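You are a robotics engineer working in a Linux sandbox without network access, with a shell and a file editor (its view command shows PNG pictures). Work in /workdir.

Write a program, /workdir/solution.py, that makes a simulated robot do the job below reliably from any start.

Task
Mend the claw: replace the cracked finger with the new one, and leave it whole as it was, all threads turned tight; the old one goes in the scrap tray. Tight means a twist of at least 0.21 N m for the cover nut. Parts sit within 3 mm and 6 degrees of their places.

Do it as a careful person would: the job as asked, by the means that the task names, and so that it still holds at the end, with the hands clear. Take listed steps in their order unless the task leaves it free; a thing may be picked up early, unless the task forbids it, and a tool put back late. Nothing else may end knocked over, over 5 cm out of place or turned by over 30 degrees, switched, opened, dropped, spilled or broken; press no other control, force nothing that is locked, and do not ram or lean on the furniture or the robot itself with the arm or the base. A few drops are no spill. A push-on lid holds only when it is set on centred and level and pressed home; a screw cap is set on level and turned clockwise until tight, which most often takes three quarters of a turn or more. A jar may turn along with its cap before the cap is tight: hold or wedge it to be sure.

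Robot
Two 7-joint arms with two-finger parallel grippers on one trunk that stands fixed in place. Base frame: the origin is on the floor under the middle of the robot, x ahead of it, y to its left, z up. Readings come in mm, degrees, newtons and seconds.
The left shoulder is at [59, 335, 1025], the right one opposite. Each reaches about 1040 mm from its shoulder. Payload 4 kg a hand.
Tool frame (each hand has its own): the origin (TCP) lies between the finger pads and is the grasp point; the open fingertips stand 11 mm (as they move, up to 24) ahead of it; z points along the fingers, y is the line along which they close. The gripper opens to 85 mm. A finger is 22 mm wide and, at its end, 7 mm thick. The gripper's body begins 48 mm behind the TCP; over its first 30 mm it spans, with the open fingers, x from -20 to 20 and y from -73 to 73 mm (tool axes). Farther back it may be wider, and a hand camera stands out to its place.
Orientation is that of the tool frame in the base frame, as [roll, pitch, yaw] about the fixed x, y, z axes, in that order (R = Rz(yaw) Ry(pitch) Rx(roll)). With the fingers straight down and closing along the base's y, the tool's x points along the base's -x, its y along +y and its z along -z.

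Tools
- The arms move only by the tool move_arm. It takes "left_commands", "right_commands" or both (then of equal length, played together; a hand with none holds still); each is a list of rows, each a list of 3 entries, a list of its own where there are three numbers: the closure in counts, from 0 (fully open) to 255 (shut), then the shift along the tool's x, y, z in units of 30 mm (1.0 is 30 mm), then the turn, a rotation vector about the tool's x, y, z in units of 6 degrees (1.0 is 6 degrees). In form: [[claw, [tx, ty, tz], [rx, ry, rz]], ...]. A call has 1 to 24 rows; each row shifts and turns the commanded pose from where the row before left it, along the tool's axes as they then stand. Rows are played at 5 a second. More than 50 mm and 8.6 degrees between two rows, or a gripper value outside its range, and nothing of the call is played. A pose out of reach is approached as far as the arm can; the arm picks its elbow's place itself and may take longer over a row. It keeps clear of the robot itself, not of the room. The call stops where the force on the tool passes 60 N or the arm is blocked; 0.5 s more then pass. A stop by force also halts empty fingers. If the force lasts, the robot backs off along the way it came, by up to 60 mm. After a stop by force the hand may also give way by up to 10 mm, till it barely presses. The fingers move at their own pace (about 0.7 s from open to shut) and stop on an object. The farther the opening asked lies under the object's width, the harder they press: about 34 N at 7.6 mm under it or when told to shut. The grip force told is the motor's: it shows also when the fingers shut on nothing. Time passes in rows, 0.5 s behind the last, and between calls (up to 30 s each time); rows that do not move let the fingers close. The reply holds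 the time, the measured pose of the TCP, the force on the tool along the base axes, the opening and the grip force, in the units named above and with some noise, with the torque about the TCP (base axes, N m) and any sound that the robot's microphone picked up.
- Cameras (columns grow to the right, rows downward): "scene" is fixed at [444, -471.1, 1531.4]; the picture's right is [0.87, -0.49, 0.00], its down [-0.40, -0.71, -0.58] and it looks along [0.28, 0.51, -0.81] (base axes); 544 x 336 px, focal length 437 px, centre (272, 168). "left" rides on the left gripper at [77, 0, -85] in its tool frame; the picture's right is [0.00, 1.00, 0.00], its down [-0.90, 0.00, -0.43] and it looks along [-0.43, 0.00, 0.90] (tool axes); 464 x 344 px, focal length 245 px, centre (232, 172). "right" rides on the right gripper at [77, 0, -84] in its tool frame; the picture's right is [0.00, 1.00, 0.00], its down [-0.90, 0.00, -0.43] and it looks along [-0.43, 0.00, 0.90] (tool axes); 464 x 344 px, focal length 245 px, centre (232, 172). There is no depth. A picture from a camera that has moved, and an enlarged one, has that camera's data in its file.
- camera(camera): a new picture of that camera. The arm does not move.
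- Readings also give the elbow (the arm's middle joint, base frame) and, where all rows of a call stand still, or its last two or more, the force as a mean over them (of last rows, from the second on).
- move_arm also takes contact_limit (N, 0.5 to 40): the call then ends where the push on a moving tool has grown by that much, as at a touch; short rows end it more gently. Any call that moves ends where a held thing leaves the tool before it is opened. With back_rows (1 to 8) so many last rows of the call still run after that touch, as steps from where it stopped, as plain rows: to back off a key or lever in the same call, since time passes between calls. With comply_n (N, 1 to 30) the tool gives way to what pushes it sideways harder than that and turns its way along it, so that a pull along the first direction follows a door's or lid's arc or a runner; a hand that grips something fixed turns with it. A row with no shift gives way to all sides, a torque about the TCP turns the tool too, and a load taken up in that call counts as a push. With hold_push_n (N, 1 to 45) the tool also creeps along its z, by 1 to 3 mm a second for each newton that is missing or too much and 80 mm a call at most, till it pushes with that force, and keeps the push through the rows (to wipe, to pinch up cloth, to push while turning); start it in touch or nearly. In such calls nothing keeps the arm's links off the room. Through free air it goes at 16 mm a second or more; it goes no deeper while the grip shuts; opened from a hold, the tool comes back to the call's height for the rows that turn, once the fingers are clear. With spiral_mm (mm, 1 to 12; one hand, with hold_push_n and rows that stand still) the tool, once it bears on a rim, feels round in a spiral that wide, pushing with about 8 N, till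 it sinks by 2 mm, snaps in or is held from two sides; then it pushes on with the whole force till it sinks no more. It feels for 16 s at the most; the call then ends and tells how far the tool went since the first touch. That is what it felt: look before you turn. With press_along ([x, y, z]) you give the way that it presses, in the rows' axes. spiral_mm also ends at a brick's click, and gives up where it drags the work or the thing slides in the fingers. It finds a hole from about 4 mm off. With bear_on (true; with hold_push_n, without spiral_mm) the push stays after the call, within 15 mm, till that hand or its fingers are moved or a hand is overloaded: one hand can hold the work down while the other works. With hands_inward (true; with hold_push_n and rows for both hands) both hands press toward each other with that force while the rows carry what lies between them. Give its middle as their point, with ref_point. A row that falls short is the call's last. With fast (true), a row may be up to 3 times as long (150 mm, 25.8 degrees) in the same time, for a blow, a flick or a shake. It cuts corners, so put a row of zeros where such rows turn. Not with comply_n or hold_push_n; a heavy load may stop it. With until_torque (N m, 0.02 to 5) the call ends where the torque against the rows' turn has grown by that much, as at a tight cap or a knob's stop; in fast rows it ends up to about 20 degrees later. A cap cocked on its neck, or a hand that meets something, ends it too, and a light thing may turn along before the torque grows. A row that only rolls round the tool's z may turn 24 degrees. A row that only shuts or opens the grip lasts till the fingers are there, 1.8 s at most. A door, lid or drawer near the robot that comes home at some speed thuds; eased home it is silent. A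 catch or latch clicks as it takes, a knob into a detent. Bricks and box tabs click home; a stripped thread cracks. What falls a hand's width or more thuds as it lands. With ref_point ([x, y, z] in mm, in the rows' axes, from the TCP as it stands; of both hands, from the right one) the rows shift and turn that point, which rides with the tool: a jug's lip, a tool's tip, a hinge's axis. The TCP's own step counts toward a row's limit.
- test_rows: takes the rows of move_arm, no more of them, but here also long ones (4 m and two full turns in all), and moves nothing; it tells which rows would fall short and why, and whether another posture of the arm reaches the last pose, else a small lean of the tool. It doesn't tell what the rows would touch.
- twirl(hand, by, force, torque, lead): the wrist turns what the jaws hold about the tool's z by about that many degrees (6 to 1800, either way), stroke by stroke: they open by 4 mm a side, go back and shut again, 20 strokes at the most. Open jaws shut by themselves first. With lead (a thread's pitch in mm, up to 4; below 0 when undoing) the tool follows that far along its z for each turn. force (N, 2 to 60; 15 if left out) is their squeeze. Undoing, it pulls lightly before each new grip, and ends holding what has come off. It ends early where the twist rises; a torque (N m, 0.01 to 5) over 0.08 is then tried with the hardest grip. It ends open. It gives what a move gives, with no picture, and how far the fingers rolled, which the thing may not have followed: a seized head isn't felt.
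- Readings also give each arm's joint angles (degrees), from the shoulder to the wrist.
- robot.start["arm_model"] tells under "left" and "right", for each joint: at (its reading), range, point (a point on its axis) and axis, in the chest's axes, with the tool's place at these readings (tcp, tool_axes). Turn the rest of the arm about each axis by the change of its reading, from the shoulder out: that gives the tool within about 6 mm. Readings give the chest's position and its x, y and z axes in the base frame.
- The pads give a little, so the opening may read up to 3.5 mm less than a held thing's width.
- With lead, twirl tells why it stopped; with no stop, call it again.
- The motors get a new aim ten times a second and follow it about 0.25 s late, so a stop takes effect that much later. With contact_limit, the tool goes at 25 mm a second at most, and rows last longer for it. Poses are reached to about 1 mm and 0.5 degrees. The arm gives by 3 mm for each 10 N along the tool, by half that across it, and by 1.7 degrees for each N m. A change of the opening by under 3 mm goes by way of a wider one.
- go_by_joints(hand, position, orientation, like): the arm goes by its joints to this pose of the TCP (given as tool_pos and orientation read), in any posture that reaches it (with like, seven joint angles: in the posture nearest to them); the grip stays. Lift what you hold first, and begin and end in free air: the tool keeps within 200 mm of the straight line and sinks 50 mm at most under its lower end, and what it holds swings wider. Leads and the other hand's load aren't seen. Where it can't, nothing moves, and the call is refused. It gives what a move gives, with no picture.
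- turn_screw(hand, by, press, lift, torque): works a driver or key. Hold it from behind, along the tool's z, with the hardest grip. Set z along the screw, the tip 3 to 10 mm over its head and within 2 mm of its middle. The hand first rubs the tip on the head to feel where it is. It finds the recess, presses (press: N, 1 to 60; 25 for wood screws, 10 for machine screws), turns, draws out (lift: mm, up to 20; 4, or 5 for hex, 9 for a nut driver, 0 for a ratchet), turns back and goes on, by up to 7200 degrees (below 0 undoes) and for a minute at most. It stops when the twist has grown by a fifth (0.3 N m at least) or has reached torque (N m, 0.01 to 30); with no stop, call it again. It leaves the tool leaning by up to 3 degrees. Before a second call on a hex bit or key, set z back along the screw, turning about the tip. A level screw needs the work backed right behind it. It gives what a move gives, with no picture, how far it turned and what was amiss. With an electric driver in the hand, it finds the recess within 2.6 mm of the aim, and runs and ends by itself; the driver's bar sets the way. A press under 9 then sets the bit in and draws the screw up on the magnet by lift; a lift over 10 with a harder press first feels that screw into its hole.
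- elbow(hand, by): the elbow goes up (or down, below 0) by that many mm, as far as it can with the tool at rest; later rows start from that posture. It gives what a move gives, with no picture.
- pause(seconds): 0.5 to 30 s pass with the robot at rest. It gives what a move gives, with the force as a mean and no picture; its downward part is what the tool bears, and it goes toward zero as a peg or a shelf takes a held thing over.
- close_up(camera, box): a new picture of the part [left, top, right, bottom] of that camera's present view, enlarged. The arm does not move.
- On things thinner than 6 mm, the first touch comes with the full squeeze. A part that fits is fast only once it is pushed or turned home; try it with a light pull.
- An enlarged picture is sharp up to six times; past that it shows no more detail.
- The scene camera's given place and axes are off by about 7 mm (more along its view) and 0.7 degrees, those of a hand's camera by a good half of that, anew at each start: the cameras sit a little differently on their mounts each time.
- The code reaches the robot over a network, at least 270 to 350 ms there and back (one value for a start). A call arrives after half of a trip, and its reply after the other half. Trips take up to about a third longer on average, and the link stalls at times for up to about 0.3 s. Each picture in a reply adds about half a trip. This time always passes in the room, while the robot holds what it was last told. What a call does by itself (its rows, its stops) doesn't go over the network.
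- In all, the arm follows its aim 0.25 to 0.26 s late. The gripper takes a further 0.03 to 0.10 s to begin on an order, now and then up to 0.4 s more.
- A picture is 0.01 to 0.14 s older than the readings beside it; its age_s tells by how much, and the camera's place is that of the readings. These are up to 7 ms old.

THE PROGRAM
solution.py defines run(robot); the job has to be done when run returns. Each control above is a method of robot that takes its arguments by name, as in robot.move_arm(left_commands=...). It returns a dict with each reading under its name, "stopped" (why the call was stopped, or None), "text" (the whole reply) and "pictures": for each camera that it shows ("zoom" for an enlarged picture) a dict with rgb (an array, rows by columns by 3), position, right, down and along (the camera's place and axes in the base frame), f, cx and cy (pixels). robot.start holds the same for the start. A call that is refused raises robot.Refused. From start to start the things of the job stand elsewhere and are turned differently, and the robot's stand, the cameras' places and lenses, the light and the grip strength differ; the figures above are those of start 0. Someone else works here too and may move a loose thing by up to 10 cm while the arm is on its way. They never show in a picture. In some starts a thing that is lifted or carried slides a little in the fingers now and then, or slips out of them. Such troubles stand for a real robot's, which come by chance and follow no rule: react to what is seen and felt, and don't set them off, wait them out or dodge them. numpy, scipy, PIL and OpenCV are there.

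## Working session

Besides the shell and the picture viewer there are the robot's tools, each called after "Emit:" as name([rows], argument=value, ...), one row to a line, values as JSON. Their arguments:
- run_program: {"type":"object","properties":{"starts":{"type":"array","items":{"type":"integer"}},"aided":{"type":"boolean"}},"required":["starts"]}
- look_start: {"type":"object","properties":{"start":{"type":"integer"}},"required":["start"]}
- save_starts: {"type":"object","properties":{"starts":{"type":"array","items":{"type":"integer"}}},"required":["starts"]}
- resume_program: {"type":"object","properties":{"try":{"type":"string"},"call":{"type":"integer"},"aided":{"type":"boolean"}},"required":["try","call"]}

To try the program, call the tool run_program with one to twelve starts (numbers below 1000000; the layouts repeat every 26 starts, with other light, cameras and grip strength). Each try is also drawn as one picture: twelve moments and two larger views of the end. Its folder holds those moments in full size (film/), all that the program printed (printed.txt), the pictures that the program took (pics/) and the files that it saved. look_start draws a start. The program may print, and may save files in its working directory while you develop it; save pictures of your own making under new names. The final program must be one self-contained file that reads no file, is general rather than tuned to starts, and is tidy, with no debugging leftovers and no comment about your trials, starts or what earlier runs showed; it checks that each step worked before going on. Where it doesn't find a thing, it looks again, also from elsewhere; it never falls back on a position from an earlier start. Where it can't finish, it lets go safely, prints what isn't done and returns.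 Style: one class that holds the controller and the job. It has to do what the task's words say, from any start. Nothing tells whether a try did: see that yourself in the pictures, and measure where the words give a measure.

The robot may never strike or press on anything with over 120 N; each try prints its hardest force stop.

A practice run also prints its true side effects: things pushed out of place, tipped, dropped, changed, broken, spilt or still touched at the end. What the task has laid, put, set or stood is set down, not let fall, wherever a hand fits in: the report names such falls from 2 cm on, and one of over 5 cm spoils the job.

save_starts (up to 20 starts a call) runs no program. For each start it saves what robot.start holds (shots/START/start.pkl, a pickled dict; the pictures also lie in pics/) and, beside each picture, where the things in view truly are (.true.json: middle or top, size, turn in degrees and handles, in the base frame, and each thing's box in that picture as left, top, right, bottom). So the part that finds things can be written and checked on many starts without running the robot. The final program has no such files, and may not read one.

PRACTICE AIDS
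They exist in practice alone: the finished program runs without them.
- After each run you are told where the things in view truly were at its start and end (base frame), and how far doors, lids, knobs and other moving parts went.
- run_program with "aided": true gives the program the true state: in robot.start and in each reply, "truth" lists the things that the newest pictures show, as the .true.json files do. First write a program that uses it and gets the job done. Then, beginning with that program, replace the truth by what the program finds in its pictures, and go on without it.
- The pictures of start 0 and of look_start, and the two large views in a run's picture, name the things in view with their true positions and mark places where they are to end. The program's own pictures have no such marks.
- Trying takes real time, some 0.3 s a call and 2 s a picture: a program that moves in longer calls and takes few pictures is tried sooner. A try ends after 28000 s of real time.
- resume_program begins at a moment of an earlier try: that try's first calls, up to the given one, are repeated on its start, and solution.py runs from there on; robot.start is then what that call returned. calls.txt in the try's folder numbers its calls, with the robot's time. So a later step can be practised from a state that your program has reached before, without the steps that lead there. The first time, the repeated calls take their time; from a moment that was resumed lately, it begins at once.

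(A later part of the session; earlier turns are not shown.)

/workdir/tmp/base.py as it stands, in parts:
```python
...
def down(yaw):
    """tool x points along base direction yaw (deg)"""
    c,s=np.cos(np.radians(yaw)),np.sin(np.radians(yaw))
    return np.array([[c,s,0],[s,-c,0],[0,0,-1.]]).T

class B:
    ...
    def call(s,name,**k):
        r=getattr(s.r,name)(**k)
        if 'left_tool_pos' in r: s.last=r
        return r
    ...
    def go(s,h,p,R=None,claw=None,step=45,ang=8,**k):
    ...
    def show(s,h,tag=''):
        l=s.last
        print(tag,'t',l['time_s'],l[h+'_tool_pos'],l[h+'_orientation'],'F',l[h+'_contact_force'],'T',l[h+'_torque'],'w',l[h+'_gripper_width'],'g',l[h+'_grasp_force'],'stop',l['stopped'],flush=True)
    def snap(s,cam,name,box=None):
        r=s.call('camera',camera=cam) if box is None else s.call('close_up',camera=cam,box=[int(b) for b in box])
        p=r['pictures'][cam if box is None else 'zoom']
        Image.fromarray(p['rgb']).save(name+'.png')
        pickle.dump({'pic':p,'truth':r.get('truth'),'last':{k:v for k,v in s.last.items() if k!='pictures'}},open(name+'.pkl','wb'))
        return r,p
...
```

```bash
cd /workdir/runs/003_start0; ls . pics film; cat calls.txt; sed -n 10,50p printed.txt | cut -c1-600; python3 -c "
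from PIL import Image
import glob
for f in sorted(glob.glob('*.png')): print(f,Image.open(f).size)"
```

```text
.:
a.pkl
a.png
az.pkl
az.png
b.pkl
b.png
bz.pkl
bz.png
c.pkl
c.png
c0.pkl
c0.png
c1.pkl
c1.png
c2.pkl
c2.png
c3.pkl
c3.png
calls.txt
claw.pkl
claw.png
film
film.png
leaf.pkl
leaf.png
pics
printed.txt
solution.py

film:
00_0s.png
01_0s.png
02_6s.png
03_6s.png
04_6s.png
05_6s.png
06_11s.png
07_11s.png
08_11s.png
09_11s.png
10_11s.png
11_11s.png

pics:
000_left.json
000_left.png
000_right.json
000_right.png
000_scene.json
000_scene.png
001_zoom.json
001_zoom.png
002_zoom.json
002_zoom.png
004_right.json
004_right.png
005_zoom.json
005_zoom.png
008_right.json
008_right.png
009_zoom.json
009_zoom.png
011_right.json
011_right.png
012_zoom.json
012_zoom.png
013_zoom.json
013_zoom.png
014_zoom.json
014_zoom.png
015_zoom.json
015_zoom.png
1 0.2 s close_up
2 0.9 s close_up
3 3.2 s move_arm
4 3.5 s camera
5 4.1 s close_up
6 5.6 s move_arm
7 5.9 s camera
8 6.4 s close_up
9 8.3 s move_arm
10 8.6 s camera
11 9.1 s close_up
12 9.6 s close_up
13 10.2 s close_up
14 10.8 s close_up
{'name': 'scrap tray', 'centre': [679.0, -181.0, 752.0], 'size': [110.0, 240.0, 25.0], 'yaw': -93.0, 'tilt': 0, 'foot_top_z': [740.0, 765.0]}
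1.40 times; it has an f, cx and cy of its own (336, 544, 3) {'position': array([ 444. , -471.1, 1531.4]), 'right': array([ 0.8715, -0.4903,  0.    ]), 'down': array([-0.3995, -0.7101, -0.5798]), 'along': array([ 0.2843,  0.5053, -0.8148]), 'f': 612.0, 'cx': 163.2, 'cy': 235.2, 'age_s': 0.11} ['stopped', 'text', '1.40 times; it has an f, cx and cy of its own', 'truth', 'pictures']
time_s: 3.2
left_tool_pos: [504.3, 201.9, 1022.7]
left_orientation: [180.0, 0.1, 180.0]
left_contact_force: [0.2, 0.3, 0.6]
left_torque: [0.01, -0.03, -0.01]
left_gripper_width: 85.4
left_grasp_force: 0.1
left_joint angles: [-8.7, 27.0, -38.8, 82.0, 17.0, 76.9, 149.1]
left_elbow: [241.5, 362.6, 1401.4]
right_tool_pos: [601.1, -39.6, 950.6]
right_orientation: [-179.9, -0.2, 180.0]
right_contact_force: [0.2, -0.1, 0.9]
right_torque: [-0.02, -0.06, 0.03]
right_gripper_width: 85.2
right_grasp_force: 0.1
right_joint angles: [14.4, 51.2, -36.7, 52.3, 27.9, 83.9, 137.2]
right_elbow: [378.6, -255.3, 1292.5]
right joints allow a turn about the tool's z of: [350.0, -40.0]
chest position: [-0.1, -0.2, 1024.8]
chest axes: [[1.0, 0.0001, 0.0001], [-0.0001, 1.0, 0.0], [-0.0001, 0.0, 1.0]] ['stopped', 'text', 'time_s', 'left_tool_pos', 'left_orientation', 'left_contact_force', 'left_torque', 'left_gripper_width', 'left_grasp_force', 'left_joint angles', 'left_elbow', 'right_tool_pos', 'right_orientation', 'right_contact_force', 'right_torque', 'right_gripper_width', 'right_grasp_force', 'right_joint angles', 'right_elbow', "right joints allow a turn about the tool's z of", 'chest position', 'chest axes', 'truth', 'pictures'] []
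 t 5.6 [640.5, -39.9, 880.7] [180.0, -0.1, 180.0] F [0.0, -0.5, 0.3] T [-0.01, -0.02, -0.03] w 85.2 g 0.0 stop None
 t 8.3 [679.8, -99.9, 981.1] [179.9, 29.9, 180.0] F [-0.3, 1.7, 0.1] T [-0.07, 0.0, -0.02] w 85.2 g 0.0 stop None
{'name': 'blue finger', 'centre': [622.0, -58.0, 772.0], 'size': [39.0, 125.0, 16.0], 'yaw': -90.0, 'tilt': 0, 'foot_top_z': [764.0, 780.0]}
{'name': 'new finger', 'centre': [727.0, 103.0, 748.0], 'size': [39.0, 128.0, 16.0], 'yaw': 123.0, 'tilt': 0, 'foot_top_z': [740.0, 756.0]}
{'name': 'brass collar', 'centre': [666.0, -20.0, 788.0], 'size': [18.0, 18.0, 16.0], 'yaw': -90.0, 'tilt': 0, 'foot_top_z': [780.0, 796.0]}
{'name': 'brass collar', 'centre': [666.0, -60.0, 788.0], 'size': [18.0, 18.0, 16.0], 'yaw': -90.0, 'tilt': 0, 'foot_top_z': [780.0, 796.0]}
{'name': 'claw cover', 'centre': [679.0, -40.0, 807.0], 'size': [136.0, 50.0, 21.0], 'yaw': -90.0, 'tilt': 0, 'foot_top_z': [796.0, 817.0]}
{'name': 'cover nut', 'centre': [692.0, 16.0, 809.0], 'size': [28.0, 28.0, 16.0], 'yaw': -90.0, 'tilt': 0, 'foot_top_z': [801.0, 817.0]}
{'name': 'cover nut', 'centre': [692.0, -96.0, 809.0], 'size': [28.0, 28.0, 16.0], 'yaw': -90.0, 'tilt': 0, 'foot_top_z': [801.0, 817.0]}
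{'name': 'cracked finger', 'centre': [624.0, -23.0, 772.0], 'size': [39.0, 128.0, 16.0], 'yaw': -90.0, 'tilt': 0, 'foot_top_z': [764.0, 780.0]}
{'name': 'scrap', 'top': [679.0, -181.0, 744.0], 'size': [104.0, 234.0], 'yaw': -93.0}
{'name': 'scrap tray', 'centre': [679.0, -181.0, 752.0], 'size': [110.0, 240.0, 25.0], 'yaw': -93.0, 'tilt': 0, 'foot_top_z': [740.0, 765.0]}
{'name': 'leaflet', 'centre': [977.0, -79.0, 873.0], 'size': [420.0, 193.0, 265.0], 'yaw': -93.0, 'tilt': 0, 'foot_top_z': [740.0, 1005.0]}
a.png (464, 344)
az.png (464, 344)
b.png (464, 344)
bz.png (464, 344)
c.png (464, 344)
c0.png (464, 344)
c1.png (464, 344)
c2.png (464, 344)
c3.png (464, 344)
claw.png (544, 336)
film.png (1280, 1000)
leaf.png (544, 336)
```

View /workdir/runs/003_start0/leaf.png

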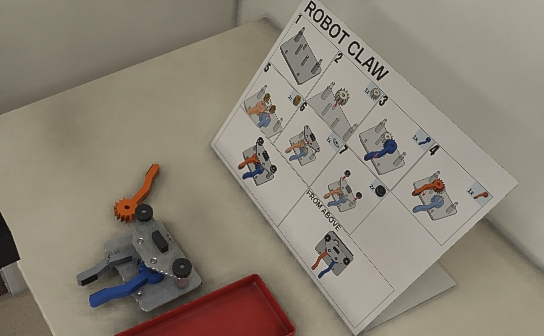

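View /workdir/runs/003_start0/claw.png

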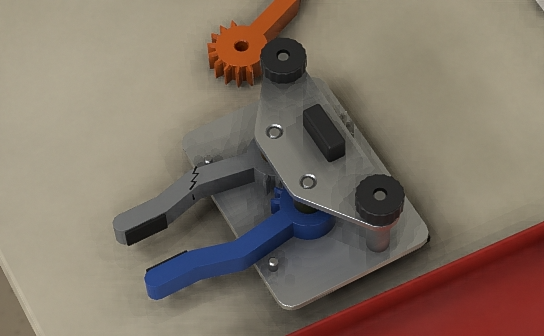

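View /workdir/runs/003_start0/bz.png

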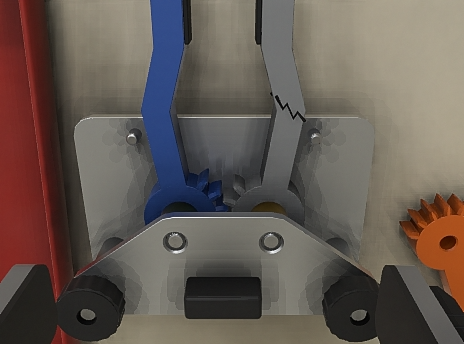

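```bash
cd /workdir; cat > tmp/mon.py <<'E'
import sys
from PIL import Image, ImageDraw
out=sys.argv[1]; cols=int(sys.argv[2]); sc=float(sys.argv[3]); fs=sys.argv[4:]
ims=[Image.open(f).convert('RGB') for f in fs]
ims=[i.resize((int(i.width*sc),int(i.height*sc)),Image.LANCZOS) for i in ims]
w=max(i.width for i in ims);h=max(i.height for i in ims)
W=Image.new('RGB',(w*cols,h*((len(ims)+cols-1)//cols)))
for k,i in enumerate(ims):
    ImageDraw.Draw(i).text((2,2),'/'.join(fs[k].split('/')[-2:]),fill=(0,255,0))
    W.paste(i,(w*(k%cols),h*(k//cols)))
W.save(out)
E
cd runs/003_start0; python3 ../../tmp/mon.py ../../tmp/v.png 3 1 a.png az.png b.png c.png c0.png c1.png c2.png c3.png
```

```text
(no output)
```

View /workdir/tmp/v.png

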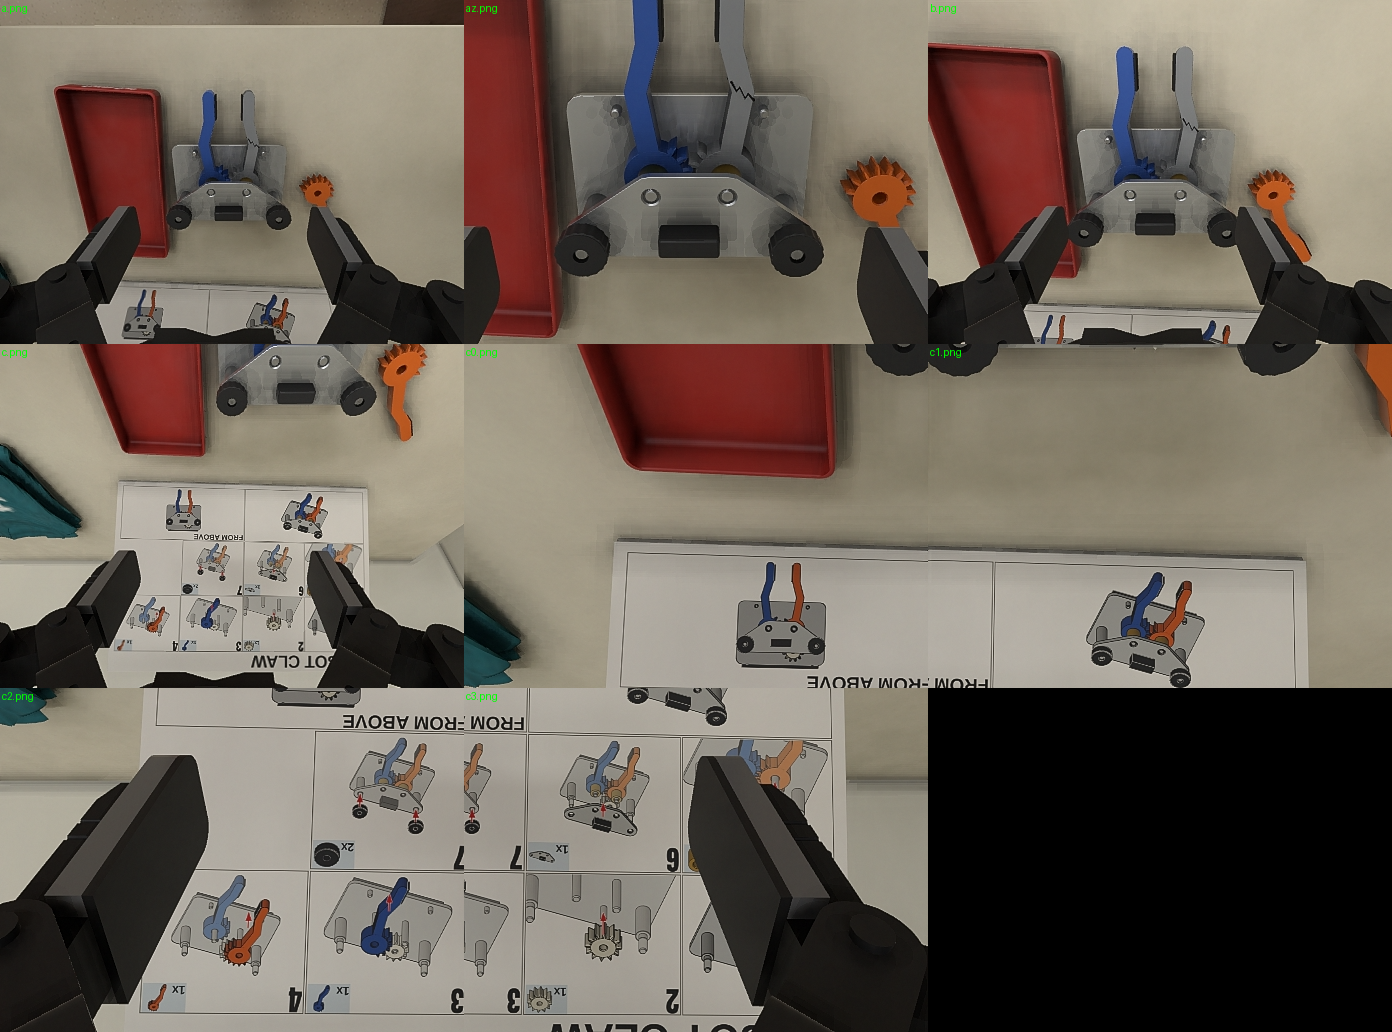

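View /workdir/runs/003_start0/film.png

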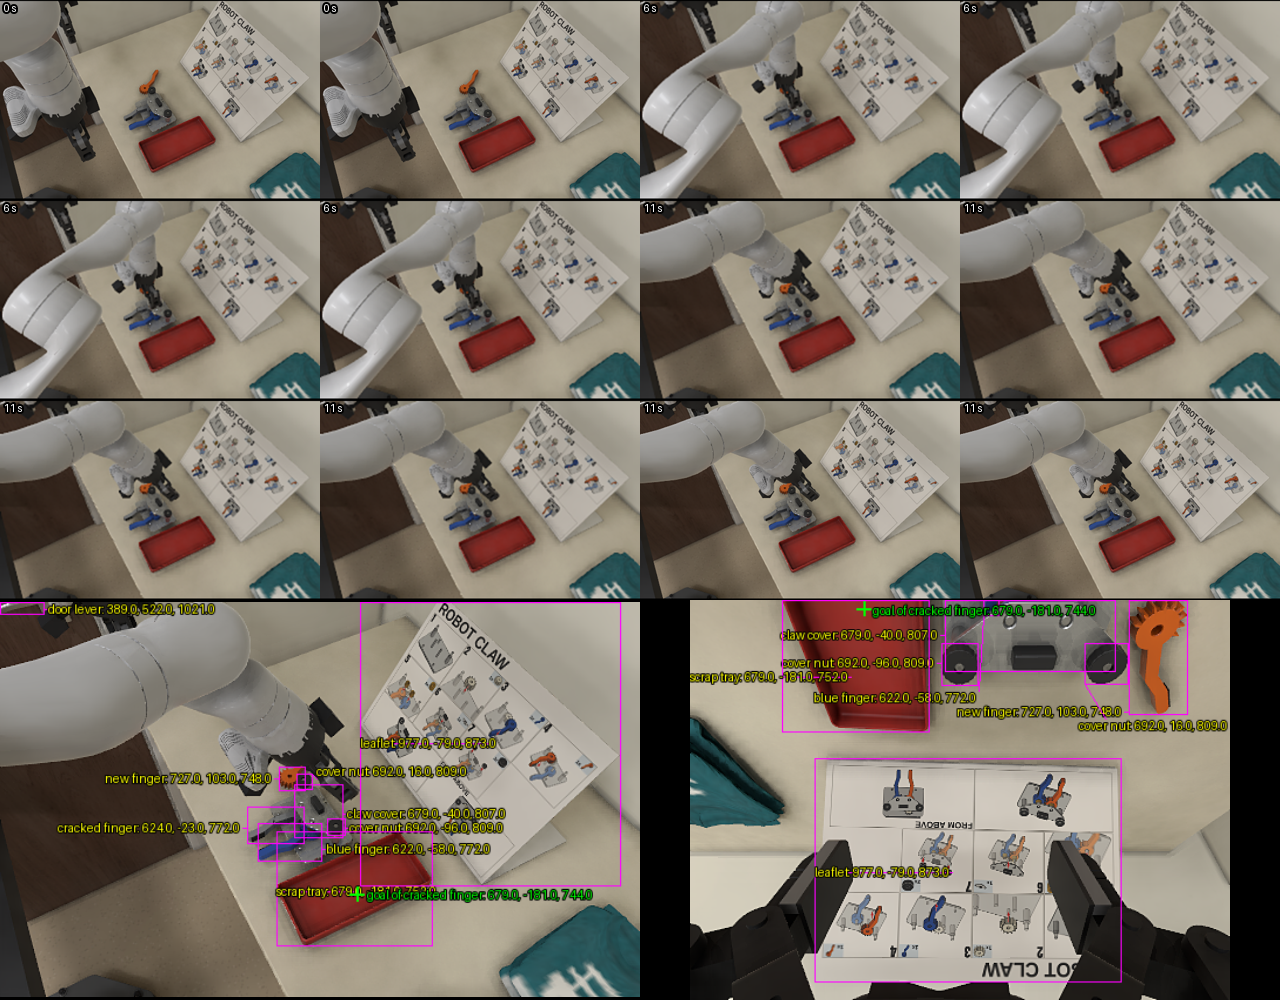

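```bash
cd /workdir; cat >> tmp/base.py <<'E'
def extra(r):
    return [l for l in r['text'].split('\n') if not l.startswith(('left_','right_','chest','time_s'))]
def grip(b,h,c,n=1):
    b.claw[h]=c
    return b.call('move_arm',**{h+'_commands':[[c,[0,0,0],[0,0,0]]]*n})
E
cat tmp/base.py > solution.py; cat >> solution.py <<'E'
def run(robot):
    b=B(robot); h='left'
    b.go(h,[600,150,790],down(180)); b.show(h)
    for c in (0,60,120,150,170,200,220,255):
        grip(b,h,c); b.show(h,f'c{c}')
        r=b.go(h,[600,150,740],step=5,contact_limit=3); b.show(h,'touch'); print(extra(r))
        b.go(h,[600,150,775])
    b.go(h,[600,150,880],claw=110)
    b.go(h,[692,16,880]); b.show(h)
    b.go(h,[692,16,850]); b.show(h); b.snap(h,'a')
    b.go(h,[692,16,827]); b.show(h); b.snap(h,'b')
    for i in range(6):
        r=b.call('twirl',hand=h,by=-360,force=20,lead=-1.5,torque=1.0); b.show(h,'twirl'); print(extra(r))
        print([t for t in r['truth'] if t['name']=='cover nut'])
        if r['left_gripper_width']<30: break
    b.snap(h,'c')
    b.snap('scene','claw',[200,135,310,230])
E
```

```text
(no output)
```

Emit:
run_program(starts=[0], aided=true)

```text
start 0: the program ran to its end; ended at 276 s after 39 calls; force stops 0; side effects: none; picture: runs/004_start0/film.png
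truly, at the start (base frame, mm): blue finger middle [622.0, -58.0, 772.0], turned -90.0 degrees; new finger middle [727.0, 103.0, 748.0], turned 123.0 degrees; brass collar middle [666.0, -20.0, 788.0], turned -90.0 degrees; brass collar middle [666.0, -60.0, 788.0], turned -90.0 degrees; claw cover middle [679.0, -40.0, 807.0], turned -90.0 degrees; cover nut middle [692.0, 16.0, 809.0], turned -90.0 degrees; cover nut middle [692.0, -96.0, 809.0], turned -90.0 degrees; cracked finger middle [624.0, -23.0, 772.0], turned -90.0 degrees; scrap top [679.0, -181.0, 744.0], turned -93.0 degrees; scrap tray middle [679.0, -181.0, 752.0], turned -93.0 degrees
truly, at the end (base frame, mm): pinion middle [701.0, -20.0, 772.0], turned -75.0 degrees; blue finger middle [622.0, -58.0, 772.0], turned -90.0 degrees; new finger middle [727.0, 103.0, 748.0], turned 123.0 degrees; brass collar middle [666.0, -20.0, 788.0], turned -90.0 degrees; brass collar middle [666.0, -60.0, 788.0], turned -90.0 degrees; claw cover middle [679.0, -40.0, 807.0], turned -90.0 degrees; cover nut middle [692.0, 16.0, 817.0], turned -93.0 degrees; cover nut middle [692.0, -96.0, 809.0], turned -90.0 degrees; cracked finger middle [624.0, -23.0, 772.0], turned -90.0 degrees; scrap top [679.0, -181.0, 744.0], turned -93.0 degrees; scrap tray middle [679.0, -181.0, 752.0], turned -93.0 degrees; leaflet middle [977.0, -79.0, 873.0], turned -93.0 degrees
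['fingers rolled: -360.0', 'strokes: 3']
[{'name': 'cover nut', 'centre': [692.0, 16.0, 810.0], 'size': [28.0, 28.0, 16.0], 'yaw': -90.0, 'tilt': 0, 'foot_top_z': [802.0, 818.0]}, {'name': 'cover nut', 'centre': [692.0, -96.0, 809.0], 'size': [28.0, 28.0, 16.0], 'yaw': -90.0, 'tilt': 0, 'foot_top_z': [801.0, 817.0]}]
twirl t 110.6 [692.0, 16.0, 830.2] [179.7, 0.7, -0.4] F [-0.2, 0.4, -1.2] T [0.01, 0.01, 0.0] w 42.0 g 0.1 stop None
['fingers rolled: -360.0', 'strokes: 4']
[{'name': 'cover nut', 'centre': [692.0, 16.0, 812.0], 'size': [28.0, 28.0, 16.0], 'yaw': -91.0, 'tilt': 0, 'foot_top_z': [804.0, 820.0]}, {'name': 'cover nut', 'centre': [692.0, -96.0, 809.0], 'size': [28.0, 28.0, 16.0], 'yaw': -90.0, 'tilt': 0, 'foot_top_z': [801.0, 817.0]}]
twirl t 150.5 [692.8, 16.2, 832.4] [178.8, 0.6, -0.1] F [-0.1, 0.2, -0.1] T [-0.03, -0.02, -0.02] w 42.0 g 0.0 stop None
['fingers rolled: -360.0', 'strokes: 4']
[{'name': 'cover nut', 'centre': [692.0, 16.0, 813.0], 'size': [28.0, 28.0, 16.0], 'yaw': -91.0, 'tilt': 0, 'foot_top_z': [805.0, 821.0]}, {'name': 'cover nut', 'centre': [692.0, -96.0, 809.0], 'size': [28.0, 28.0, 16.0], 'yaw': -90.0, 'tilt': 0, 'foot_top_z': [801.0, 817.0]}]
twirl t 191.9 [691.9, 16.3, 833.9] [179.0, 0.4, 0.0] F [0.1, 0.1, -0.6] T [-0.01, 0.04, 0.03] w 42.0 g 0.0 stop None
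['fingers rolled: -360.0', 'strokes: 4']
[{'name': 'cover nut', 'centre': [692.0, 16.0, 814.0], 'size': [28.0, 28.0, 16.0], 'yaw': -91.0, 'tilt': 0, 'foot_top_z': [806.0, 822.0]}, {'name': 'cover nut', 'centre': [692.0, -96.0, 809.0], 'size': [28.0, 28.0, 16.0], 'yaw': -90.0, 'tilt': 0, 'foot_top_z': [801.0, 817.0]}]
twirl t 233.3 [692.3, 16.3, 835.4] [179.1, 0.4, 0.1] F [0.2, 0.3, 0.5] T [0.0, -0.02, 0.03] w 42.0 g 0.1 stop None
['fingers rolled: -360.0', 'strokes: 4']
[{'name': 'cover nut', 'centre': [692.0, 16.0, 815.0], 'size': [28.0, 28.0, 16.0], 'yaw': -92.0, 'tilt': 0, 'foot_top_z': [807.0, 823.0]}, {'name': 'cover nut', 'centre': [692.0, -96.0, 809.0], 'size': [28.0, 28.0, 16.0], 'yaw': -90.0, 'tilt': 0, 'foot_top_z': [801.0, 817.0]}]
twirl t 274.7 [691.9, 16.1, 836.2] [179.2, 0.1, 0.2] F [-0.3, 0.9, -0.8] T [0.01, 0.02, 0.0] w 41.4 g 0.1 stop None
['fingers rolled: -360.0', 'strokes: 4']
[{'name': 'cover nut', 'centre': [692.0, 16.0, 817.0], 'size': [28.0, 28.0, 16.0], 'yaw': -93.0, 'tilt': 0, 'foot_top_z': [809.0, 825.0]}, {'name': 'cover nut', 'centre': [692.0, -96.0, 809.0], 'size': [28.0, 28.0, 16.0], 'yaw': -90.0, 'tilt': 0, 'foot_top_z': [801.0, 817.0]}]
```

```bash
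cd /workdir; cat $(ls -d runs/* | tail -1)/printed.txt | cut -c1-420
```

```text
 t 1.9 [601.7, 149.4, 791.1] [179.9, 0.0, 180.0] F [0.5, -0.4, 0.8] T [0.04, -0.01, -0.02] w 85.4 g 0.3 stop None
c0 t 2.9 [600.9, 149.6, 790.7] [180.0, 0.0, 180.0] F [-0.1, 0.3, 0.5] T [-0.02, -0.01, -0.02] w 85.4 g 0.0 stop None
STOP stopped in row 10 (left hand): the force on the tool changed by as much as was asked; the commanded pose now lies on the row's line, as far along as the tool got
touch t 5.7 [599.5, 150.0, 751.0] [180.0, 0.0, 180.0] F [0.0, 0.6, 1.3] T [-0.02, 0.0, -0.02] w 85.4 g 0.3 stop stopped in row 10 (left hand): the force on the tool changed by as much as was asked; the commanded pose now lies on the row's line, as far along as the tool got
["left joints allow a turn about the tool's z of: [50.0, -360.0]", "stopped in row 10 (left hand): the force on the tool changed by as much as was asked; the commanded pose now lies on the row's line, as far along as the tool got"]
c60 t 8.2 [600.1, 149.3, 774.1] [180.0, 0.1, 180.0] F [0.3, 0.6, 0.0] T [0.01, 0.02, 0.02] w 65.1 g 0.1 stop None
STOP stopped in row 5 (left hand): the force on the tool changed by as much as was asked; the commanded pose now lies on the row's line, as far along as the tool got
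touch t 10.1 [599.5, 149.8, 757.6] [180.0, 0.0, 180.0] F [-0.1, 0.0, 1.7] T [0.01, 0.03, 0.02] w 65.1 g 0.1 stop stopped in row 5 (left hand): the force on the tool changed by as much as was asked; the commanded pose now lies on the row's line, as far along as the tool got
["left joints allow a turn about the tool's z of: [50.0, -360.0]", "stopped in row 5 (left hand): the force on the tool changed by as much as was asked; the commanded pose now lies on the row's line, as far along as the tool got"]
c120 t 12.3 [600.6, 150.4, 774.6] [180.0, 0.1, 180.0] F [-0.5, 0.3, 0.0] T [0.01, 0.03, 0.01] w 45.2 g 0.1 stop None
STOP stopped in row 5 (left hand): the force on the tool changed by as much as was asked; the commanded pose now lies on the row's line, as far along as the tool got
touch t 14.1 [600.5, 150.2, 761.4] [180.0, 0.0, 180.0] F [0.2, 0.9, 0.2] T [0.01, -0.01, 0.0] w 45.2 g 0.1 stop stopped in row 5 (left hand): the force on the tool changed by as much as was asked; the commanded pose now lies on the row's line, as far along as the tool got
["left joints allow a turn about the tool's z of: [50.0, -360.0]", "stopped in row 5 (left hand): the force on the tool changed by as much as was asked; the commanded pose now lies on the row's line, as far along as the tool got"]
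c150 t 16.4 [600.6, 149.5, 775.4] [180.0, 0.1, 180.0] F [-0.6, 0.0, -0.5] T [-0.01, -0.02, -0.01] w 35.1 g 0.0 stop None
STOP stopped in row 4 (left hand): the force on the tool changed by as much as was asked; the commanded pose now lies on the row's line, as far along as the tool got
touch t 18.0 [599.6, 150.4, 763.1] [180.0, 0.0, 180.0] F [-0.4, 0.0, 0.2] T [0.0, 0.03, 0.0] w 35.1 g 0.1 stop stopped in row 4 (left hand): the force on the tool changed by as much as was asked; the commanded pose now lies on the row's line, as far along as the tool got
["left joints allow a turn about the tool's z of: [50.0, -360.0]", "stopped in row 4 (left hand): the force on the tool changed by as much as was asked; the commanded pose now lies on the row's line, as far along as the tool got"]
c170 t 20.3 [600.6, 149.9, 774.5] [180.0, 0.1, 180.0] F [0.2, -0.3, 0.3] T [-0.02, -0.01, -0.07] w 28.7 g 0.0 stop None
STOP stopped in row 4 (left hand): the force on the tool changed by as much as was asked; the commanded pose now lies on the row's line, as far along as the tool got
touch t 22.0 [600.0, 148.8, 763.6] [180.0, 0.0, 180.0] F [-0.6, 0.6, 1.3] T [0.04, 0.01, -0.04] w 28.7 g 0.0 stop stopped in row 4 (left hand): the force on the tool changed by as much as was asked; the commanded pose now lies on the row's line, as far along as the tool got
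["left joints allow a turn about the tool's z of: [50.0, -360.0]", "stopped in row 4 (left hand): the force on the tool changed by as much as was asked; the commanded pose now lies on the row's line, as far along as the tool got"]
c200 t 24.3 [600.3, 150.1, 774.7] [180.0, 0.1, 180.0] F [0.6, 0.6, 0.5] T [-0.04, 0.01, -0.01] w 18.3 g 0.1 stop None
STOP stopped in row 4 (left hand): the force on the tool changed by as much as was asked; the commanded pose now lies on the row's line, as far along as the tool got
touch t 26.0 [600.9, 150.2, 764.2] [180.0, 0.0, 180.0] F [0.6, -0.5, 1.3] T [-0.01, 0.0, 0.02] w 18.3 g 0.1 stop stopped in row 4 (left hand): the force on the tool changed by as much as was asked; the commanded pose now lies on the row's line, as far along as the tool got
["left joints allow a turn about the tool's z of: [50.0, -360.0]", "stopped in row 4 (left hand): the force on the tool changed by as much as was asked; the commanded pose now lies on the row's line, as far along as the tool got"]
c220 t 28.3 [599.8, 150.5, 774.4] [-179.9, 0.1, 180.0] F [-0.3, 0.2, 0.9] T [0.01, 0.0, 0.04] w 11.3 g 0.0 stop None
STOP stopped in row 4 (left hand): the force on the tool changed by as much as was asked; the commanded pose now lies on the row's line, as far along as the tool got
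touch t 30.0 [600.0, 150.8, 764.3] [180.0, 0.0, 180.0] F [-0.7, 0.2, 0.4] T [0.04, 0.03, 0.01] w 11.3 g 0.2 stop stopped in row 4 (left hand): the force on the tool changed by as much as was asked; the commanded pose now lies on the row's line, as far along as the tool got
["left joints allow a turn about the tool's z of: [50.0, -360.0]", "stopped in row 4 (left hand): the force on the tool changed by as much as was asked; the commanded pose now lies on the row's line, as far along as the tool got"]
c255 t 32.4 [600.0, 149.1, 774.7] [-179.9, 0.1, 180.0] F [-0.6, 0.6, 0.8] T [0.01, -0.04, -0.04] w 0.0 g 24.3 stop None
STOP stopped in row 4 (left hand): the force on the tool changed by as much as was asked; the commanded pose now lies on the row's line, as far along as the tool got
touch t 34.1 [599.7, 149.8, 763.9] [180.0, 0.0, 180.0] F [-0.5, 0.2, 0.6] T [0.01, 0.04, 0.01] w 0.0 g 25.0 stop stopped in row 4 (left hand): the force on the tool changed by as much as was asked; the commanded pose now lies on the row's line, as far along as the tool got
["left joints allow a turn about the tool's z of: [50.0, -360.0]", "stopped in row 4 (left hand): the force on the tool changed by as much as was asked; the commanded pose now lies on the row's line, as far along as the tool got"]
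 t 38.5 [691.1, 16.1, 879.5] [180.0, 0.0, -180.0] F [-0.5, -0.2, -0.8] T [-0.02, -0.03, 0.03] w 48.8 g 0.2 stop None
 t 39.7 [690.8, 16.6, 850.0] [180.0, 0.1, -180.0] F [0.0, 0.2, -0.8] T [-0.01, -0.04, -0.02] w 48.8 g 0.0 stop None
 t 41.5 [691.0, 15.8, 827.8] [180.0, 0.1, -180.0] F [0.3, -0.1, -1.1] T [0.0, -0.02, -0.01] w 48.8 g 0.0 stop None
twirl t 70.3 [691.8, 16.2, 829.2] [180.0, 0.2, 0.0] F [0.2, -0.2, 0.8] T [-0.03, 0.04, 0.0] w 42.0 g 0.1 stop None
['fingers rolled: -360.0', 'strokes: 3']
[{'name': 'cover nut', 'centre': [692.0, 16.0, 810.0], 'size': [28.0, 28.0, 16.0], 'yaw': -90.0, 'tilt': 0, 'foot_top_z': [802.0, 818.0]}, {'name': 'cover nut', 'centre': [692.0, -96.0, 809.0], 'size': [28.0, 28.0, 16.0], 'yaw': -90.0, 'tilt': 0, 'foot_top_z': [801.0, 817.0]}]
twirl t 110.6 [692.0, 16.0, 830.2] [179.7, 0.7, -0.4] F [-0.2, 0.4, -1.2] T [0.01, 0.01, 0.0] w 42.0 g 0.1 stop None
['fingers rolled: -360.0', 'strokes: 4']
[{'name': 'cover nut', 'centre': [692.0, 16.0, 812.0], 'size': [28.0, 28.0, 16.0], 'yaw': -91.0, 'tilt': 0, 'foot_top_z': [804.0, 820.0]}, {'name': 'cover nut', 'centre': [692.0, -96.0, 809.0], 'size': [28.0, 28.0, 16.0], 'yaw': -90.0, 'tilt': 0, 'foot_top_z': [801.0, 817.0]}]
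twirl t 150.5 [692.8, 16.2, 832.4] [178.8, 0.6, -0.1] F [-0.1, 0.2, -0.1] T [-0.03, -0.02, -0.02] w 42.0 g 0.0 stop None
['fingers rolled: -360.0', 'strokes: 4']
[{'name': 'cover nut', 'centre': [692.0, 16.0, 813.0], 'size': [28.0, 28.0, 16.0], 'yaw': -91.0, 'tilt': 0, 'foot_top_z': [805.0, 821.0]}, {'name': 'cover nut', 'centre': [692.0, -96.0, 809.0], 'size': [28.0, 28.0, 16.0], 'yaw': -90.0, 'tilt': 0, 'foot_top_z': [801.0, 817.0]}]
twirl t 191.9 [691.9, 16.3, 833.9] [179.0, 0.4, 0.0] F [0.1, 0.1, -0.6] T [-0.01, 0.04, 0.03] w 42.0 g 0.0 stop None
['fingers rolled: -360.0', 'strokes: 4']
[{'name': 'cover nut', 'centre': [692.0, 16.0, 814.0], 'size': [28.0, 28.0, 16.0], 'yaw': -91.0, 'tilt': 0, 'foot_top_z': [806.0, 822.0]}, {'name': 'cover nut', 'centre': [692.0, -96.0, 809.0], 'size': [28.0, 28.0, 16.0], 'yaw': -90.0, 'tilt': 0, 'foot_top_z': [801.0, 817.0]}]
twirl t 233.3 [692.3, 16.3, 835.4] [179.1, 0.4, 0.1] F [0.2, 0.3, 0.5] T [0.0, -0.02, 0.03] w 42.0 g 0.1 stop None
['fingers rolled: -360.0', 'strokes: 4']
[{'name': 'cover nut', 'centre': [692.0, 16.0, 815.0], 'size': [28.0, 28.0, 16.0], 'yaw': -92.0, 'tilt': 0, 'foot_top_z': [807.0, 823.0]}, {'name': 'cover nut', 'centre': [692.0, -96.0, 809.0], 'size': [28.0, 28.0, 16.0], 'yaw': -90.0, 'tilt': 0, 'foot_top_z': [801.0, 817.0]}]
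twirl t 274.7 [691.9, 16.1, 836.2] [179.2, 0.1, 0.2] F [-0.3, 0.9, -0.8] T [0.01, 0.02, 0.0] w 41.4 g 0.1 stop None
['fingers rolled: -360.0', 'strokes: 4']
[{'name': 'cover nut', 'centre': [692.0, 16.0, 817.0], 'size': [28.0, 28.0, 16.0], 'yaw': -93.0, 'tilt': 0, 'foot_top_z': [809.0, 825.0]}, {'name': 'cover nut', 'centre': [692.0, -96.0, 809.0], 'size': [28.0, 28.0, 16.0], 'yaw': -90.0, 'tilt': 0, 'foot_top_z': [801.0, 817.0]}]
```

```bash
cd /workdir
cat tmp/base.py > solution.py; cat >> solution.py <<'E'
def run(robot):
    b=B(robot); h='left'; T=time.time(); print(T)
    def sh(t): b.show(h,f'{time.time()-T:.1f} {t}'); print('    J',b.last[h+'_joint angles'], extra(b.last))
    b.go(h,[692,16,880],down(180),claw=140); sh('at')
    for i in range(4):
        grip(b,h,140); sh('null')
    for i in range(3):
        b.call('pause',seconds=0.5); sh('pause')
    for i in range(3):
        b.call('move_arm',left_commands=[[140,[0.02,0,0],[0,0,0]]]); sh('0.6')
    for n,a,k in ((12,-4,{}),(12,4,{}),(12,-4,{'fast':True}),(4,12,{'fast':True}),(11,4.29,{'fast':True})):
        try:
            b.call('move_arm',left_commands=[[140,[0,0,0],[0,0,a]]]*n,**k); sh(f'roll {n} {a} {k}')
        except robot.Refused as e: print('ref',e)
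    try:
        b.call('move_arm',left_commands=[[140,[0,0,0.003],[0,0,-4]]]*2); sh('roll+z')
    except robot.Refused as e: print('ref',e)
    r=b.call('test_rows',left_commands=[[140,[-10,0,0],[0,0,0]]]); print(r['text'],[k for k in r])
    r=b.call('test_rows',left_commands=[[140,[-2,0,0],[0,0,0]]]); print(r['text'],[k for k in r])
    r=b.call('test_rows',left_commands=[[140,[1,0,0],[0,0,0]]]); print(r['text'],[k for k in r])
    print(time.time())
E
```

```text
(no output)
```

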